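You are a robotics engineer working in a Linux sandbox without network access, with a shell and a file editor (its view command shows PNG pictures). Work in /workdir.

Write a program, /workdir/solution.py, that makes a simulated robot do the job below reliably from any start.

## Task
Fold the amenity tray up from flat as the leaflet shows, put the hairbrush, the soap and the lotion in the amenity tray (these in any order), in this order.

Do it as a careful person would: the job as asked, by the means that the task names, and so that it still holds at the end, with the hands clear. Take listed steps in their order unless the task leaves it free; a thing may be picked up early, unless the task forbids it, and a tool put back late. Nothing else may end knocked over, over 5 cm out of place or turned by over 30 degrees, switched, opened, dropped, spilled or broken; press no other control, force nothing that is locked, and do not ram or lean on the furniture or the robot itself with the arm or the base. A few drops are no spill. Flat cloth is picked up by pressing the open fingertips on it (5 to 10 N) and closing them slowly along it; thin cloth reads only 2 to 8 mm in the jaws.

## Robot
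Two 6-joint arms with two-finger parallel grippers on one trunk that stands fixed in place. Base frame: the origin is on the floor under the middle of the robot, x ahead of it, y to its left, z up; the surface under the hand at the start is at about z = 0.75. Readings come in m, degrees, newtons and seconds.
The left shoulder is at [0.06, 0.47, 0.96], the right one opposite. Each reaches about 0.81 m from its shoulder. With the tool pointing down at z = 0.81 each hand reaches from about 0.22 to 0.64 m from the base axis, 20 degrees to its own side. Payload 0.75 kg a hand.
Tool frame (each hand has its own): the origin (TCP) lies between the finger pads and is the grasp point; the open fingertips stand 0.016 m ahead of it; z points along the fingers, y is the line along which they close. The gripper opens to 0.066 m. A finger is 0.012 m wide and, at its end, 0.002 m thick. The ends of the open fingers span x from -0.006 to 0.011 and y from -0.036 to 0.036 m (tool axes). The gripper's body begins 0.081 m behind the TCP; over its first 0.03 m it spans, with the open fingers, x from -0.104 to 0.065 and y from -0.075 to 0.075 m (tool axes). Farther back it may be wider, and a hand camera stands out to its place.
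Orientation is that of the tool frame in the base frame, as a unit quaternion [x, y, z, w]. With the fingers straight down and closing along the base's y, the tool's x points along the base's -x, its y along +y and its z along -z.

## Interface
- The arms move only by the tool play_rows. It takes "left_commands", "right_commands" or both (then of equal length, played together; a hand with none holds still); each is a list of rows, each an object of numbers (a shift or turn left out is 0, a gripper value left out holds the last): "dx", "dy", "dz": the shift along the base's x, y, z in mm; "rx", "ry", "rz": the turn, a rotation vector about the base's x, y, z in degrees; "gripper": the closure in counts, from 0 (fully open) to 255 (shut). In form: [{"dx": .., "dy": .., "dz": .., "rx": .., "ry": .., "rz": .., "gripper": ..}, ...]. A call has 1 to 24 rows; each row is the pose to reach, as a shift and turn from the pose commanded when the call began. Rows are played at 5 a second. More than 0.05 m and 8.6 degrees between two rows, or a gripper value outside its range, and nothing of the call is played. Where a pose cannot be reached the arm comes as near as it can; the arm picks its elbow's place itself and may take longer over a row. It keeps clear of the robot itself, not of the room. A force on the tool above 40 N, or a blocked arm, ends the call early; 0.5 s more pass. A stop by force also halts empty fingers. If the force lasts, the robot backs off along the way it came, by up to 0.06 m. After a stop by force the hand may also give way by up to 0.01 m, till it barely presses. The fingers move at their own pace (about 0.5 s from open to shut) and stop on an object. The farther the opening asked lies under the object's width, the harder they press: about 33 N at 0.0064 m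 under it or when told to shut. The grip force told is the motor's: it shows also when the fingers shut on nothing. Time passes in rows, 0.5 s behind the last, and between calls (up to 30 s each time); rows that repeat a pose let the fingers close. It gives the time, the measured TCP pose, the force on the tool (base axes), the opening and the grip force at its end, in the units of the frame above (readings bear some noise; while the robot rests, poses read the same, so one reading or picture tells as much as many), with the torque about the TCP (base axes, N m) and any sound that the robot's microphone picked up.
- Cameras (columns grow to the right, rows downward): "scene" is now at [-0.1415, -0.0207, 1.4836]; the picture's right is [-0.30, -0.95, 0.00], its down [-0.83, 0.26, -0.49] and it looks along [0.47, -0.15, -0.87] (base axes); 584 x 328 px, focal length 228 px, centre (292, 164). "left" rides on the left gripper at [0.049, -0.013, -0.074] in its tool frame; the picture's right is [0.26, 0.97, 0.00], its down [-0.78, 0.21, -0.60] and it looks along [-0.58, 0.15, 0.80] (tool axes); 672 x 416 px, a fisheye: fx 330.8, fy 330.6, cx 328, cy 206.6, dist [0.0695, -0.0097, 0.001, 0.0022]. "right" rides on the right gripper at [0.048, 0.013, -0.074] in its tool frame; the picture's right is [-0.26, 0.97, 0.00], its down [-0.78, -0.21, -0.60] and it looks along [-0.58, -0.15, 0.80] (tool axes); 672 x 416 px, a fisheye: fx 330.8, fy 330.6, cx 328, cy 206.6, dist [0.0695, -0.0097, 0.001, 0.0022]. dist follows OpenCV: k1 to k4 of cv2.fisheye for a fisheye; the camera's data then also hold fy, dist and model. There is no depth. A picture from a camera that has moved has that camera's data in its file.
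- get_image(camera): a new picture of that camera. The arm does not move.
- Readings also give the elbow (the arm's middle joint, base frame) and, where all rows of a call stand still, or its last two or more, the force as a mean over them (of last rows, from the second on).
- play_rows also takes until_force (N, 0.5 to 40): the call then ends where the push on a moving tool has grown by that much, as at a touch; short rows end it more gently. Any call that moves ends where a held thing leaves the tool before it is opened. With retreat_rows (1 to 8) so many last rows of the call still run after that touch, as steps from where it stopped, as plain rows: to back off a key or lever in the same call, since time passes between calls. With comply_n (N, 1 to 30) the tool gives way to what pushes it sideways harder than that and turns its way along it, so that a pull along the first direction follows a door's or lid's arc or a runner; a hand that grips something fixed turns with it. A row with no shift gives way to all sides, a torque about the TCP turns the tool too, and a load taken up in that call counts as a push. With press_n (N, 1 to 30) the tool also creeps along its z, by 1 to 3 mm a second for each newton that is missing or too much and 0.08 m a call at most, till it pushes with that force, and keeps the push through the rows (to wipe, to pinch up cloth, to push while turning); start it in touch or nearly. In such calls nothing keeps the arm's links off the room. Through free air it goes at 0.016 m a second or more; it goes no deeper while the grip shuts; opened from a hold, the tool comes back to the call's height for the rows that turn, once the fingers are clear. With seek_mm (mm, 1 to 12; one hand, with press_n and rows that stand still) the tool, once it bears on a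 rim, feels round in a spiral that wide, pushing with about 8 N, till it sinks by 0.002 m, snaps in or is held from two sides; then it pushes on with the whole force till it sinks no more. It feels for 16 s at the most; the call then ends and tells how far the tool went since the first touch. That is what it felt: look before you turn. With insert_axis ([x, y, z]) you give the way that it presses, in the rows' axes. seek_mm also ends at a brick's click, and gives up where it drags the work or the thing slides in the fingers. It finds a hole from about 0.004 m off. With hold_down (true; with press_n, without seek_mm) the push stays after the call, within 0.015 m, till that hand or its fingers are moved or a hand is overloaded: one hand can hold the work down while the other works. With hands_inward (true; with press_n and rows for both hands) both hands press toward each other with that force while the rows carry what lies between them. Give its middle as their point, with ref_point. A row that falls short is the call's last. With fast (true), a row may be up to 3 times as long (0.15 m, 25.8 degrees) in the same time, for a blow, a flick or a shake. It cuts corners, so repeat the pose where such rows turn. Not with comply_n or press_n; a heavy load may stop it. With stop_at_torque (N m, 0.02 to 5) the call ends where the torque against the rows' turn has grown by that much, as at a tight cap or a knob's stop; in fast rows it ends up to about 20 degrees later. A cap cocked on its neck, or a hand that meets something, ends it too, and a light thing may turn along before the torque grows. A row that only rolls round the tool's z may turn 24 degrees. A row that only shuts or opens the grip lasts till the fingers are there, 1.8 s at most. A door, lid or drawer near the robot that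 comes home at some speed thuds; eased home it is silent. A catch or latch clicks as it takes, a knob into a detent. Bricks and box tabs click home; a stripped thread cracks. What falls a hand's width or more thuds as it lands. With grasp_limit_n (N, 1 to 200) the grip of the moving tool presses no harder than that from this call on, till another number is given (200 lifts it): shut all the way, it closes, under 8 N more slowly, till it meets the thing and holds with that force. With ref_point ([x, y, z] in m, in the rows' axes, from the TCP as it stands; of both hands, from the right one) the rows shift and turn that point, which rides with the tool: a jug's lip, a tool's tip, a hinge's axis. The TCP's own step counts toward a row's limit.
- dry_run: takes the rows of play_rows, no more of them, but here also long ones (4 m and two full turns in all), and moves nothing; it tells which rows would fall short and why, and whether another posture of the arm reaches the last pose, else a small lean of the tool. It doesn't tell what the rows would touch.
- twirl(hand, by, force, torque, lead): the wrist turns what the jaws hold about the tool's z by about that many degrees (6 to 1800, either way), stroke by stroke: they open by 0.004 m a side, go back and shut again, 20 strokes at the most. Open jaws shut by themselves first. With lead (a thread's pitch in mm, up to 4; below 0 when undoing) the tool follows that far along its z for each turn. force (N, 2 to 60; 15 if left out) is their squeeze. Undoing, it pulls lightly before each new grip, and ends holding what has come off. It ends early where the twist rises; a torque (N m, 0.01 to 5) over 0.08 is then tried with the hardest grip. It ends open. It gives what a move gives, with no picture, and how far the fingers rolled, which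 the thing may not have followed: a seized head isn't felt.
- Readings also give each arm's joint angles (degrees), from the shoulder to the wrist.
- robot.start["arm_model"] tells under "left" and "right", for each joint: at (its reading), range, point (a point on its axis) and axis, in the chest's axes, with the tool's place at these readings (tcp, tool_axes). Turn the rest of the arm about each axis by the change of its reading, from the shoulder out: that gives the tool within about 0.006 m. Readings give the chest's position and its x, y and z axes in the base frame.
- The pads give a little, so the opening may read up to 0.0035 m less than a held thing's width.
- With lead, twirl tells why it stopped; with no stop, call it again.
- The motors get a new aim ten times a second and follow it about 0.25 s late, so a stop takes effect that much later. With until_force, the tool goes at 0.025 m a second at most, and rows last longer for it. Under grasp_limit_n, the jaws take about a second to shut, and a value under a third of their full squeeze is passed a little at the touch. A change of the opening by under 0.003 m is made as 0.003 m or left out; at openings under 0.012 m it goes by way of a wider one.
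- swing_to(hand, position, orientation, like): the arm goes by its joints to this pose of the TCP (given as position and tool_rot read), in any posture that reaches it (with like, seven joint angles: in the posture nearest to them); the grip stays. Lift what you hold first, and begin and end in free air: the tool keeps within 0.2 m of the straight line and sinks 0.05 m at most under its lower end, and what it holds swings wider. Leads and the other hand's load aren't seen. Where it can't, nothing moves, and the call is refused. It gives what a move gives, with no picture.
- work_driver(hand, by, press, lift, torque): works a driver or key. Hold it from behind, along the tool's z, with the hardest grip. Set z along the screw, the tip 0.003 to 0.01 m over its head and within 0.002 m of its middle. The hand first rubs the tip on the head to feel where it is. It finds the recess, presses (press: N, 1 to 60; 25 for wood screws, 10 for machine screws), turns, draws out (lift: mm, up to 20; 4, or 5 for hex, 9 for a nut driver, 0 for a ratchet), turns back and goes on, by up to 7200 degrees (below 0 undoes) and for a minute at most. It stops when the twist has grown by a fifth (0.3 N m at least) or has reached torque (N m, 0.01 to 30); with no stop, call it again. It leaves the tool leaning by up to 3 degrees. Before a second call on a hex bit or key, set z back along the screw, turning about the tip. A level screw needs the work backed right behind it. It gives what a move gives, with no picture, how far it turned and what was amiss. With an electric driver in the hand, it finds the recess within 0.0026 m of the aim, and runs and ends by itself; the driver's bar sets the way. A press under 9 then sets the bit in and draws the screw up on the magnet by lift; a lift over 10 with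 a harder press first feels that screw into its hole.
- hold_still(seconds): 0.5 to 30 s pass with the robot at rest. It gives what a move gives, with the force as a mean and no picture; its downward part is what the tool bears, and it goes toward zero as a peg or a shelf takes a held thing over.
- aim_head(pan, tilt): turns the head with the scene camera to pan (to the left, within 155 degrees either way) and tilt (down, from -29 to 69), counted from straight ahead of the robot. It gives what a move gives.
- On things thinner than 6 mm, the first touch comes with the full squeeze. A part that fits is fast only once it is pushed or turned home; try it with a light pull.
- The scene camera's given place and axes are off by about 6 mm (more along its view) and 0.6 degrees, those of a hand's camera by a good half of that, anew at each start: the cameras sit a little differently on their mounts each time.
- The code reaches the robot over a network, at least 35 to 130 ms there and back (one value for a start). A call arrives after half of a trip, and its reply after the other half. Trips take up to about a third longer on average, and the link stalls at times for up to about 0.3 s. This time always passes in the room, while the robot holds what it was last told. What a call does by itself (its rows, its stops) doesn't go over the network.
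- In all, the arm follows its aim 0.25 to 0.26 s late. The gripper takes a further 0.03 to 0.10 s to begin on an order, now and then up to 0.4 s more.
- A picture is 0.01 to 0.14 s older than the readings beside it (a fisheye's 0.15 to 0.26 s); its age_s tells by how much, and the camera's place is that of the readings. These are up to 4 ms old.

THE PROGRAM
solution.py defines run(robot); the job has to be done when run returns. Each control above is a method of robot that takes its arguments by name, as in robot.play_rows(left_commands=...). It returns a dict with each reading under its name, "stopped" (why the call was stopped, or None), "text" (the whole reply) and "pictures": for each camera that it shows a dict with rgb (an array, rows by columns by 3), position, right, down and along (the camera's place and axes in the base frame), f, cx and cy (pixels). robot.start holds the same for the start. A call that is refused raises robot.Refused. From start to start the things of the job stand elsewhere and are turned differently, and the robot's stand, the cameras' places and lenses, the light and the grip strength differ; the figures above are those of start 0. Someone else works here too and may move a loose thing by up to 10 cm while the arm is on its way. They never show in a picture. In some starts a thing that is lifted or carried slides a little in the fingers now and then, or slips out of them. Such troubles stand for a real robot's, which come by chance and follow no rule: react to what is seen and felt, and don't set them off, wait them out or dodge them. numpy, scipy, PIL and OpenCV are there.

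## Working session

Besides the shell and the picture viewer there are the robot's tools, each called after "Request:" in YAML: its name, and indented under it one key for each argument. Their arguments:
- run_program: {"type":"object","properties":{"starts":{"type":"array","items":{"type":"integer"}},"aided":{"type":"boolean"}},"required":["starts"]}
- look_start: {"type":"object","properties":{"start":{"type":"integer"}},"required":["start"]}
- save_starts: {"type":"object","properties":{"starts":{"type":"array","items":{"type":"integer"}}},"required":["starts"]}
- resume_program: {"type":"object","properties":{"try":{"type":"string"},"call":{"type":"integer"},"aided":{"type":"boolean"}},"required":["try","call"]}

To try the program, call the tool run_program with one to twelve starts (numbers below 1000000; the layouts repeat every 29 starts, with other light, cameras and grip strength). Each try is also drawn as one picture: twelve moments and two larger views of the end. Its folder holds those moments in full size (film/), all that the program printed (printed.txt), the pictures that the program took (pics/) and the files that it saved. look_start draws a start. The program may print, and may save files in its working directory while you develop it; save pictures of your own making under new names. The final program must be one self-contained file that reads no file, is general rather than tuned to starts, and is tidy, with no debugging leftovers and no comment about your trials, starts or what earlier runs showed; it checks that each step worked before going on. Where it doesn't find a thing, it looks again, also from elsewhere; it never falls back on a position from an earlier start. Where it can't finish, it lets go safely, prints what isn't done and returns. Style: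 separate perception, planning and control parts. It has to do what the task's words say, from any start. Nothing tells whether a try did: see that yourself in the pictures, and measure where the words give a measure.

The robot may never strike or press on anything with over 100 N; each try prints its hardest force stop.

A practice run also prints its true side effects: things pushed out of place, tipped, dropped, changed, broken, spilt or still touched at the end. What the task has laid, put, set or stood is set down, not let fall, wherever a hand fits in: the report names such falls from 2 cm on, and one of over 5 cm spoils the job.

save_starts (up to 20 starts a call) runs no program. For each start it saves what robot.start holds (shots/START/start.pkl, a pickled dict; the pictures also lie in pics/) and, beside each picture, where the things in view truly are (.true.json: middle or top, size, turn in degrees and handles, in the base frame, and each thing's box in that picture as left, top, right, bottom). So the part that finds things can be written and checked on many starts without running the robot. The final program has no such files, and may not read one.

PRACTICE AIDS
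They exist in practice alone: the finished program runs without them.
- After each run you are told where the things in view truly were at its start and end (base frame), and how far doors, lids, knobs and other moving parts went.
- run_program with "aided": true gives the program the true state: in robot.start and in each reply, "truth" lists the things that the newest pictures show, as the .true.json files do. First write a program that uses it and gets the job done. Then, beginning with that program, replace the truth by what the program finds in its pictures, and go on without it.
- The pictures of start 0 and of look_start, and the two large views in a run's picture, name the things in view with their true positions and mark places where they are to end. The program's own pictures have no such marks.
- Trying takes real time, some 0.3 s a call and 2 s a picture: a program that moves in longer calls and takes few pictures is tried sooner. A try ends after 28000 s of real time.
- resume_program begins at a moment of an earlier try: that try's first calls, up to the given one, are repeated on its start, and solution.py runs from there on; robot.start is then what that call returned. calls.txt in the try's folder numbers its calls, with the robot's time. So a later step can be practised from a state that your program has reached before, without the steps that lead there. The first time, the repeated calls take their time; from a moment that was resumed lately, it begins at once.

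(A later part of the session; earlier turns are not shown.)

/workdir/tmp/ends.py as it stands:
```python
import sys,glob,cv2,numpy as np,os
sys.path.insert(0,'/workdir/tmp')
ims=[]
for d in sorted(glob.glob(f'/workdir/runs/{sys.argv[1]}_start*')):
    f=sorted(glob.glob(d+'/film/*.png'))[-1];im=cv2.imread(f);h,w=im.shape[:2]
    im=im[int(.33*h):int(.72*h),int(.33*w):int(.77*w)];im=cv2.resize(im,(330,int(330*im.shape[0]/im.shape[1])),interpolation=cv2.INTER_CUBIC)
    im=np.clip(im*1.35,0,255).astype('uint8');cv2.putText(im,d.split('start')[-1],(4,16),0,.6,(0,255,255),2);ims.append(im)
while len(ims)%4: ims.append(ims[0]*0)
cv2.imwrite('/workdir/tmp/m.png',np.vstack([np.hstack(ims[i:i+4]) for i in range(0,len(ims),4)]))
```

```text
truly, at the start (base frame, m): amenity tray middle [0.35, 0.288, 0.751], turned -91.0 degrees; hairbrush middle [0.364, -0.097, 0.768], turned 106.0 degrees; amenity tray inside top [0.354, 0.288, 0.753], turned -91.0 degrees; soap middle [0.295, -0.159, 0.769], turned 106.0 degrees; lotion middle [0.27, -0.072, 0.795], turned 106.0 degrees; amenity tray back wall middle [0.433, 0.287, 0.751], turned to -0.0 degrees (shut 90.0, open 0.0); amenity tray left outer wall middle [0.352, 0.411, 0.751], turned to 0.0 degrees (shut 90.0, open 0.0); amenity tray left back ear middle [0.434, 0.408, 0.751], turned to 0.0 degrees (shut 90.0, open 0.0); amenity tray right inner wall middle [0.348, 0.112, 0.751], turned to -0.0 degrees (shut 90.0, open 0.0); toiletries board middle [0.318, -0.11, 0.754], turned 106.0 degrees; amenity tray left wall top middle [0.352, 0.438, 0.751], turned to -0.0 degrees (shut 90.0, open 0.0); amenity tray front wall middle [0.267, 0.289, 0.751], turned to -0.0 degrees (shut 90.0, open 0.0); amenity tray left front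 ear middle [0.27, 0.41, 0.751], turned to -0.0 degrees (shut 90.0, open 0.0); amenity tray right wall top middle [0.348, 0.139, 0.751], turned to -0.0 degrees (shut 90.0, open 0.0); amenity tray left inner wall middle [0.353, 0.465, 0.751], turned to -0.0 degrees (shut 90.0, open 0.0); amenity tray right outer wall middle [0.349, 0.166, 0.751], turned to 0.0 degrees (shut 90.0, open 0.0)
truly, at the end (base frame, m): amenity tray middle [0.341, 0.066, 0.751], turned 17.0 degrees; hairbrush middle [0.339, 0.093, 0.763], turned -163.0 degrees; amenity tray inside top [0.34, 0.07, 0.753], turned 17.0 degrees; soap middle [0.31, 0.032, 0.764], turned -73.0 degrees; lotion middle [0.384, 0.059, 0.79], turned -86.0 degrees; surface spray bottle trigger middle [0.47, -0.495, 0.93], turned to -0.0 degrees (shut 0.0, open 20.0); teaspoon middle [0.235, -0.51, 0.757], turned -82.0 degrees; sponge middle [0.325, -0.63, 0.766]; surface spray bottle middle [0.5, -0.49, 0.862], turned 10.0 degrees; coaster middle [0.235, -0.645, 0.753], turned -90.0 degrees; kettle plug middle [0.508, -0.652, 0.783], turned -90.0 degrees; kettle cord middle [0.531, -0.598, 0.762]; folding leaflet middle [0.539, -0.222, 0.883], turned -91.0 degrees; amenity tray back wall middle [0.324, 0.123, 0.776], turned to 89.7 degrees (shut 90.0, open 0.0); right desk drawer middle [0.366, -0.339, 0.628], slid to 0.0 (shut 0.0, open 0.36)
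truly, parts that move: amenity tray back wall turns from 90 (shut) to 0 (open) degrees: -0 at the start, -0 to 147 on the way, 89.7 at the end; amenity tray left outer wall turns from 90 (shut) to 0 (open) degrees: 0 at the start, -0.1 to 90.5 on the way, 89.4 at the end; amenity tray left back ear turns from 90 (shut) to 0 (open) degrees: 0 at the start, -24.6 to 145.3 on the way, 89.5 at the end; amenity tray right inner wall turns from 90 (shut) to 0 (open) degrees: -0 at the start, -0 to 110 on the way, 87.3 at the end; amenity tray left wall top turns from 90 (shut) to 0 (open) degrees: -0 at the start, -0 to 99.1 on the way, 91.6 at the end; amenity tray front wall turns from 90 (shut) to 0 (open) degrees: -0 at the start, -0 to 151.1 on the way, 89.4 at the end; amenity tray left front ear turns from 90 (shut) to 0 (open) degrees: -0 at the start, -40.3 to 138.3 on the way, 89.5 at the end; amenity tray right wall top turns from 90 (shut) to 0 (open) degrees: -0 at the start, -0 to 99.3 on the way, 91.8 at the end

start 304: the program ran to its end; ended at 1627 s after 734 calls; force stops 1, the hardest at 40 N; side effects: none; picture: runs/109_start304/film.png
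truly, at the start (base frame, m): amenity tray middle [0.557, 0.207, 0.751], turned -120.0 degrees; hairbrush middle [0.519, -0.159, 0.768], turned 98.0 degrees; amenity tray inside top [0.56, 0.205, 0.753], turned -120.0 degrees; soap middle [0.442, -0.21, 0.769], turned 98.0 degrees; lotion middle [0.43, -0.121, 0.795], turned 98.0 degrees; amenity tray right front ear middle [0.426, 0.143, 0.751], turned to 0.0 degrees (shut 90.0, open 0.0); amenity tray front wall middle [0.485, 0.248, 0.751], turned to -0.0 degrees (shut 90.0, open 0.0); amenity tray right outer wall middle [0.496, 0.1, 0.751], turned to 0.0 degrees (shut 90.0, open 0.0); amenity tray right wall top middle [0.482, 0.077, 0.751], turned to -0.0 degrees (shut 90.0, open 0.0); amenity tray right inner wall middle [0.468, 0.053, 0.751], turned to -0.0 degrees (shut 90.0, open 0.0); amenity tray right back ear middle [0.567, 0.061, 0.751], turned to -0.0 degrees (shut 90.0, open 0.0); amenity tray left front ear middle [0.546, 0.352, 0.751], turned to -0.0 degrees (shut 90.0, open 0.0); amenity tray back wall middle [0.629, 0.165, 0.751], turned to -0.0 degrees (shut 90.0, open 0.0); amenity tray left outer wall middle [0.618, 0.313, 0.751], turned to 0.0 degrees (shut 90.0, open 0.0); amenity tray left wall top middle [0.632, 0.336, 0.751], turned to -0.0 degrees (shut 90.0, open 0.0); toiletries board middle [0.471, -0.165, 0.754], turned 98.0 degrees
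truly, at the end (base frame, m): amenity tray middle [0.486, 0.012, 0.751], turned 3.0 degrees; hairbrush middle [0.49, 0.038, 0.763], turned -177.0 degrees; amenity tray inside top [0.486, 0.016, 0.753], turned 3.0 degrees; soap middle [0.448, -0.014, 0.764], turned 92.0 degrees; lotion middle [0.525, -0.006, 0.79], turned 131.0 degrees; teaspoon middle [0.435, -0.51, 0.757], turned -82.0 degrees; coaster middle [0.435, -0.645, 0.753], turned -90.0 degrees; sponge middle [0.525, -0.63, 0.766]; surface spray bottle trigger middle [0.67, -0.495, 0.93], turned to -0.0 degrees (shut 0.0, open 20.0)
truly, parts that move: amenity tray right front ear turns from 90 (shut) to 0 (open) degrees: 0 at the start, -40.8 to 144.9 on the way, 89.5 at the end; amenity tray front wall turns from 90 (shut) to 0 (open) degrees: -0 at the start, -0 to 151.6 on the way, 89.4 at the end; amenity tray right outer wall turns from 90 (shut) to 0 (open) degrees: 0 at the start, -0.1 to 90.5 on the way, 89.4 at the end; amenity tray right wall top turns from 90 (shut) to 0 (open) degrees: -0 at the start, -0 to 99.7 on the way, 90.9 at the end; amenity tray right inner wall turns from 90 (shut) to 0 (open) degrees: -0 at the start, -0 to 109.9 on the way, 88.3 at the end; amenity tray right back ear turns from 90 (shut) to 0 (open) degrees: -0 at the start, -8.7 to 139.3 on the way, 89.5 at the end; amenity tray left front ear turns from 90 (shut) to 0 (open) degrees: -0 at the start, -40.8 to 139.4 on the way, 89.5 at the end; amenity tray back wall turns from 90 (shut) to 0 (open) degrees: -0 at the start, -0 to 140.4 on the way, 90.1 at the end

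start 326: the program ran to its end; ended at 1496 s after 685 calls; force stops 0; side effects: none; picture: runs/109_start326/film.png
truly, at the start (base frame, m): amenity tray middle [0.505, 0.067, 0.751], turned 96.0 degrees; hairbrush middle [0.541, -0.322, 0.768], turned 97.0 degrees; amenity tray inside top [0.501, 0.067, 0.753], turned 96.0 degrees; soap middle [0.463, -0.371, 0.769], turned 97.0 degrees; lotion middle [0.453, -0.282, 0.795], turned 97.0 degrees; amenity tray back wall middle [0.423, 0.059, 0.751], turned to -0.0 degrees (shut 90.0, open 0.0); amenity tray right back ear middle [0.412, 0.179, 0.751], turned to -0.0 degrees (shut 90.0, open 0.0); amenity tray left back ear middle [0.436, -0.061, 0.751], turned to 0.0 degrees (shut 90.0, open 0.0); amenity tray right outer wall middle [0.493, 0.189, 0.751], turned to 0.0 degrees (shut 90.0, open 0.0); amenity tray right wall top middle [0.49, 0.216, 0.751], turned to -0.0 degrees (shut 90.0, open 0.0); amenity tray right inner wall middle [0.488, 0.243, 0.751], turned to -0.0 degrees (shut 90.0, open 0.0); toiletries board middle [0.493, -0.327, 0.754], turned 97.0 degrees; amenity tray left outer wall middle [0.518, -0.055, 0.751], turned to 0.0 degrees (shut 90.0, open 0.0); amenity tray front wall middle [0.588, 0.075, 0.751], turned to -0.0 degrees (shut 90.0, open 0.0); amenity tray left wall top middle [0.521, -0.082, 0.751], turned to -0.0 degrees (shut 90.0, open 0.0); amenity tray right front ear middle [0.575, 0.195, 0.751], turned to 0.0 degrees (shut 90.0, open 0.0)
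truly, at the end (base frame, m): amenity tray middle [0.465, -0.059, 0.751], turned -93.0 degrees; hairbrush middle [0.435, -0.064, 0.763], turned 87.0 degrees; amenity tray inside top [0.469, -0.059, 0.753], turned -93.0 degrees; soap middle [0.491, -0.025, 0.764], turned 177.0 degrees; lotion middle [0.481, -0.098, 0.79], turned -27.0 degrees; teaspoon middle [0.435, -0.61, 0.757], turned -82.0 degrees; toiletries board middle [0.493, -0.327, 0.754], turned 97.0 degrees; coaster middle [0.435, -0.745, 0.753], turned -90.0 degrees; surface spray bottle trigger middle [0.67, -0.595, 0.93], turned to -0.0 degrees (shut 0.0, open 20.0); amenity tray right wall top middle [0.459, -0.154, 0.799], turned to 91.7 degrees (shut 90.0, open 0.0); amenity tray right outer wall middle [0.459, -0.157, 0.776], turned to 89.4 degrees (shut 90.0, open 0.0); amenity tray right inner wall middle [0.46, -0.15, 0.776], turned to 87.4 degrees (shut 90.0, open 0.0); sponge middle [0.525, -0.73, 0.766]
truly, parts that move: amenity tray back wall turns from 90 (shut) to 0 (open) degrees: -0 at the start, -0 to 153.6 on the way, 89.4 at the end; amenity tray right back ear turns from 90 (shut) to 0 (open) degrees: -0 at the start, -55.8 to 139 on the way, 89.5 at the end; amenity tray left back ear turns from 90 (shut) to 0 (open) degrees: 0 at the start, -55.8 to 143 on the way, 89.5 at the end; amenity tray right outer wall turns from 90 (shut) to 0 (open) degrees: 0 at the start, -0.1 to 90.5 on the way, 89.4 at the end; amenity tray right wall top turns from 90 (shut) to 0 (open) degrees: -0 at the start, -0 to 98.5 on the way, 91.7 at the end; amenity tray right inner wall turns from 90 (shut) to 0 (open) degrees: -0 at the start, -0 to 108.7 on the way, 87.4 at the end; amenity tray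 left outer wall turns from 90 (shut) to 0 (open) degrees: 0 at the start, -0.2 to 90.5 on the way, 89.4 at the end; amenity tray front wall turns from 90 (shut) to 0 (open) degrees: -0 at the start, -0 to 146.3 on the way, 89.9 at the end
```

```bash
cd /workdir && cmp solution.py solution_v108.py && echo same && python3 tmp/ends.py 109; wc solution.py; ls
```

```text
same
  2429  13489 117000 solution.py
dev
dev_bak_ctx3
dev_bak_ctx4
dev_bak_ctx5
dev_bak_ctx6
dev_bak_ctx7
dev_bak_ctx8
dev_bak_ctx9
dev_bak_v101
last.sh
pics
pics.sh
runs
shots
solution.py
solution_v087.py
solution_v096.py
solution_v101.py
solution_v108.py
start0
sum.sh
tmp
```

View /workdir/tmp/m.png

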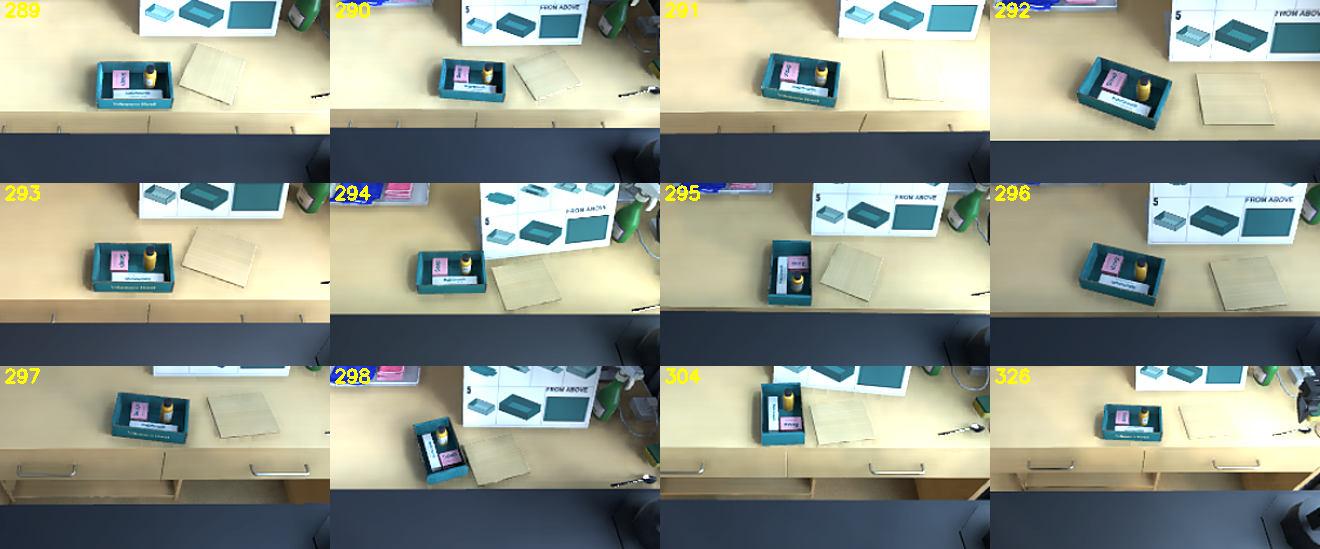

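```bash
cd /workdir && grep -nE "open\(|imread|imwrite|pickle|np\.load|np\.save|truth|json|DEBUG|debug|TODO|start [0-9]|trial|earlier run" solution.py | head -20; echo ---; grep -nE "^import|^from" solution.py; echo ---; grep -n "print(" solution.py; echo ---; python3 -m pyflakes solution.py 2>&1 | head; echo ---; ls runs | tail -30
```

```text
---
5:import contextlib
6:import copy
7:import functools
8:import itertools
9:import re
10:from dataclasses import dataclass, field, replace
12:import cv2
13:import numpy as np
14:from scipy import ndimage
15:from scipy.optimize import least_squares
16:from scipy.spatial import ConvexHull, cKDTree
17:from scipy.spatial.transform import Rotation
---
2428:        print(f"Not done: {'; '.join(name for name, _ in steps)} ({trouble}).")
---
python3.13: No module named pyflakes
---
103_start268
103_start269
104_start269
105_start269
106_start269
107_start269
108_start277
108_start278
108_start279
108_start280
108_start281
108_start282
108_start283
108_start284
108_start285
108_start286
108_start287
108_start288
109_start289
109_start290
109_start291
109_start292
109_start293
109_start294
109_start295
109_start296
109_start297
109_start298
109_start304
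109_start326
```

```bash
cd /workdir && cat tmp/ends.py; cat sum.sh; cat last.sh; sed -n 1,40p solution.py
```

```text
import sys,glob,cv2,numpy as np,os
sys.path.insert(0,'/workdir/tmp')
ims=[]
for d in sorted(glob.glob(f'/workdir/runs/{sys.argv[1]}_start*')):
    f=sorted(glob.glob(d+'/film/*.png'))[-1];im=cv2.imread(f);h,w=im.shape[:2]
    im=im[int(.33*h):int(.72*h),int(.33*w):int(.77*w)];im=cv2.resize(im,(330,int(330*im.shape[0]/im.shape[1])),interpolation=cv2.INTER_CUBIC)
    im=np.clip(im*1.35,0,255).astype('uint8');cv2.putText(im,d.split('start')[-1],(4,16),0,.6,(0,255,255),2);ims.append(im)
while len(ims)%4: ims.append(ims[0]*0)
cv2.imwrite('/workdir/tmp/m.png',np.vstack([np.hstack(ims[i:i+4]) for i in range(0,len(ims),4)]))
#!/bin/bash
# sum.sh RUNNO [width]: short summary of each start's log
for d in runs/$1_start*; do echo "== $d $(grep -c '!!' $d/log.txt) setbacks; $(grep -E '^(WALLS|END1|FOLDED|PACKED)' $d/log.txt | tr '\n' ' ') $(tail -1 $d/log.txt)"; grep -E '!!|NOT DONE|Error|force' $d/log.txt | awk '{k=$1} k!=p||/NOT|Error/{print} {p=k}' | cut -c1-${2:-130} | head -${3:-7}; done
#!/bin/bash
d=$(ls -d /workdir/runs/* | tail -1); echo $d; cut -c1-${1:-200} $d/log.txt | grep -v "^ *\(File\|~\|\^\|try: r\)"
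"""Folds the roll-end amenity tray and packs the hairbrush, the soap and the lotion into it.

Lengths are in millimetres and angles in degrees, except at the robot's interface.
"""
import contextlib
import copy
import functools
import itertools
import re
from dataclasses import dataclass, field, replace

import cv2
import numpy as np
from scipy import ndimage
from scipy.optimize import least_squares
from scipy.spatial import ConvexHull, cKDTree
from scipy.spatial.transform import Rotation

# ======================================================================================
# Geometry
# ======================================================================================

X, Y, Z = np.eye(3)
SIDES = (1, -1)
TABLE = 750.0


def vec(*values):
    return np.array(values, float)


def unit(v):
    v = np.asarray(v, float)
    return v / (np.linalg.norm(v, axis=-1, keepdims=True) + 1e-12)


def sind(angle):
    return np.sin(np.radians(angle))
```

```bash
cd /workdir && ls runs/109_start289; head -12 runs/109_start289/calls.txt | cut -c1-260; for d in runs/108_* runs/109_*; do echo "$d calls=$(wc -l < $d/calls.txt) printed=$(wc -c < $d/printed.txt) left=$(grep -ciE 'left the|leaves|slip|thud|lost' $d/calls.txt)"; done
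```

```text
calls.txt
film
film.png
pics
printed.txt
solution.py
1 0.8 s swing_to
2 3.9 s play_rows
3 4.7 s swing_to
4 7.8 s play_rows
5 9.1 s aim_head
6 10.2 s hold_still
7 10.2 s get_image
8 14.3 s play_rows
9 15.4 s hold_still
10 15.4 s get_image
11 20.1 s play_rows
12 21.2 s hold_still
runs/108_start277 calls=681 printed=0 left=0
runs/108_start278 calls=663 printed=0 left=0
runs/108_start279 calls=689 printed=0 left=0
runs/108_start280 calls=721 printed=0 left=0
runs/108_start281 calls=695 printed=0 left=0
runs/108_start282 calls=715 printed=0 left=0
runs/108_start283 calls=784 printed=0 left=0
runs/108_start284 calls=704 printed=0 left=0
runs/108_start285 calls=742 printed=0 left=0
runs/108_start286 calls=867 printed=0 left=0
runs/108_start287 calls=737 printed=0 left=0
runs/108_start288 calls=849 printed=0 left=0
runs/109_start289 calls=699 printed=0 left=0
runs/109_start290 calls=773 printed=0 left=0
runs/109_start291 calls=769 printed=0 left=0
runs/109_start292 calls=745 printed=0 left=0
runs/109_start293 calls=770 printed=0 left=0
runs/109_start294 calls=769 printed=0 left=0
runs/109_start295 calls=700 printed=0 left=0
runs/109_start296 calls=729 printed=0 left=0
runs/109_start297 calls=810 printed=0 left=0
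runs/109_start298 calls=741 printed=0 left=0
runs/109_start304 calls=734 printed=0 left=0
runs/109_start326 calls=685 printed=0 left=0
```

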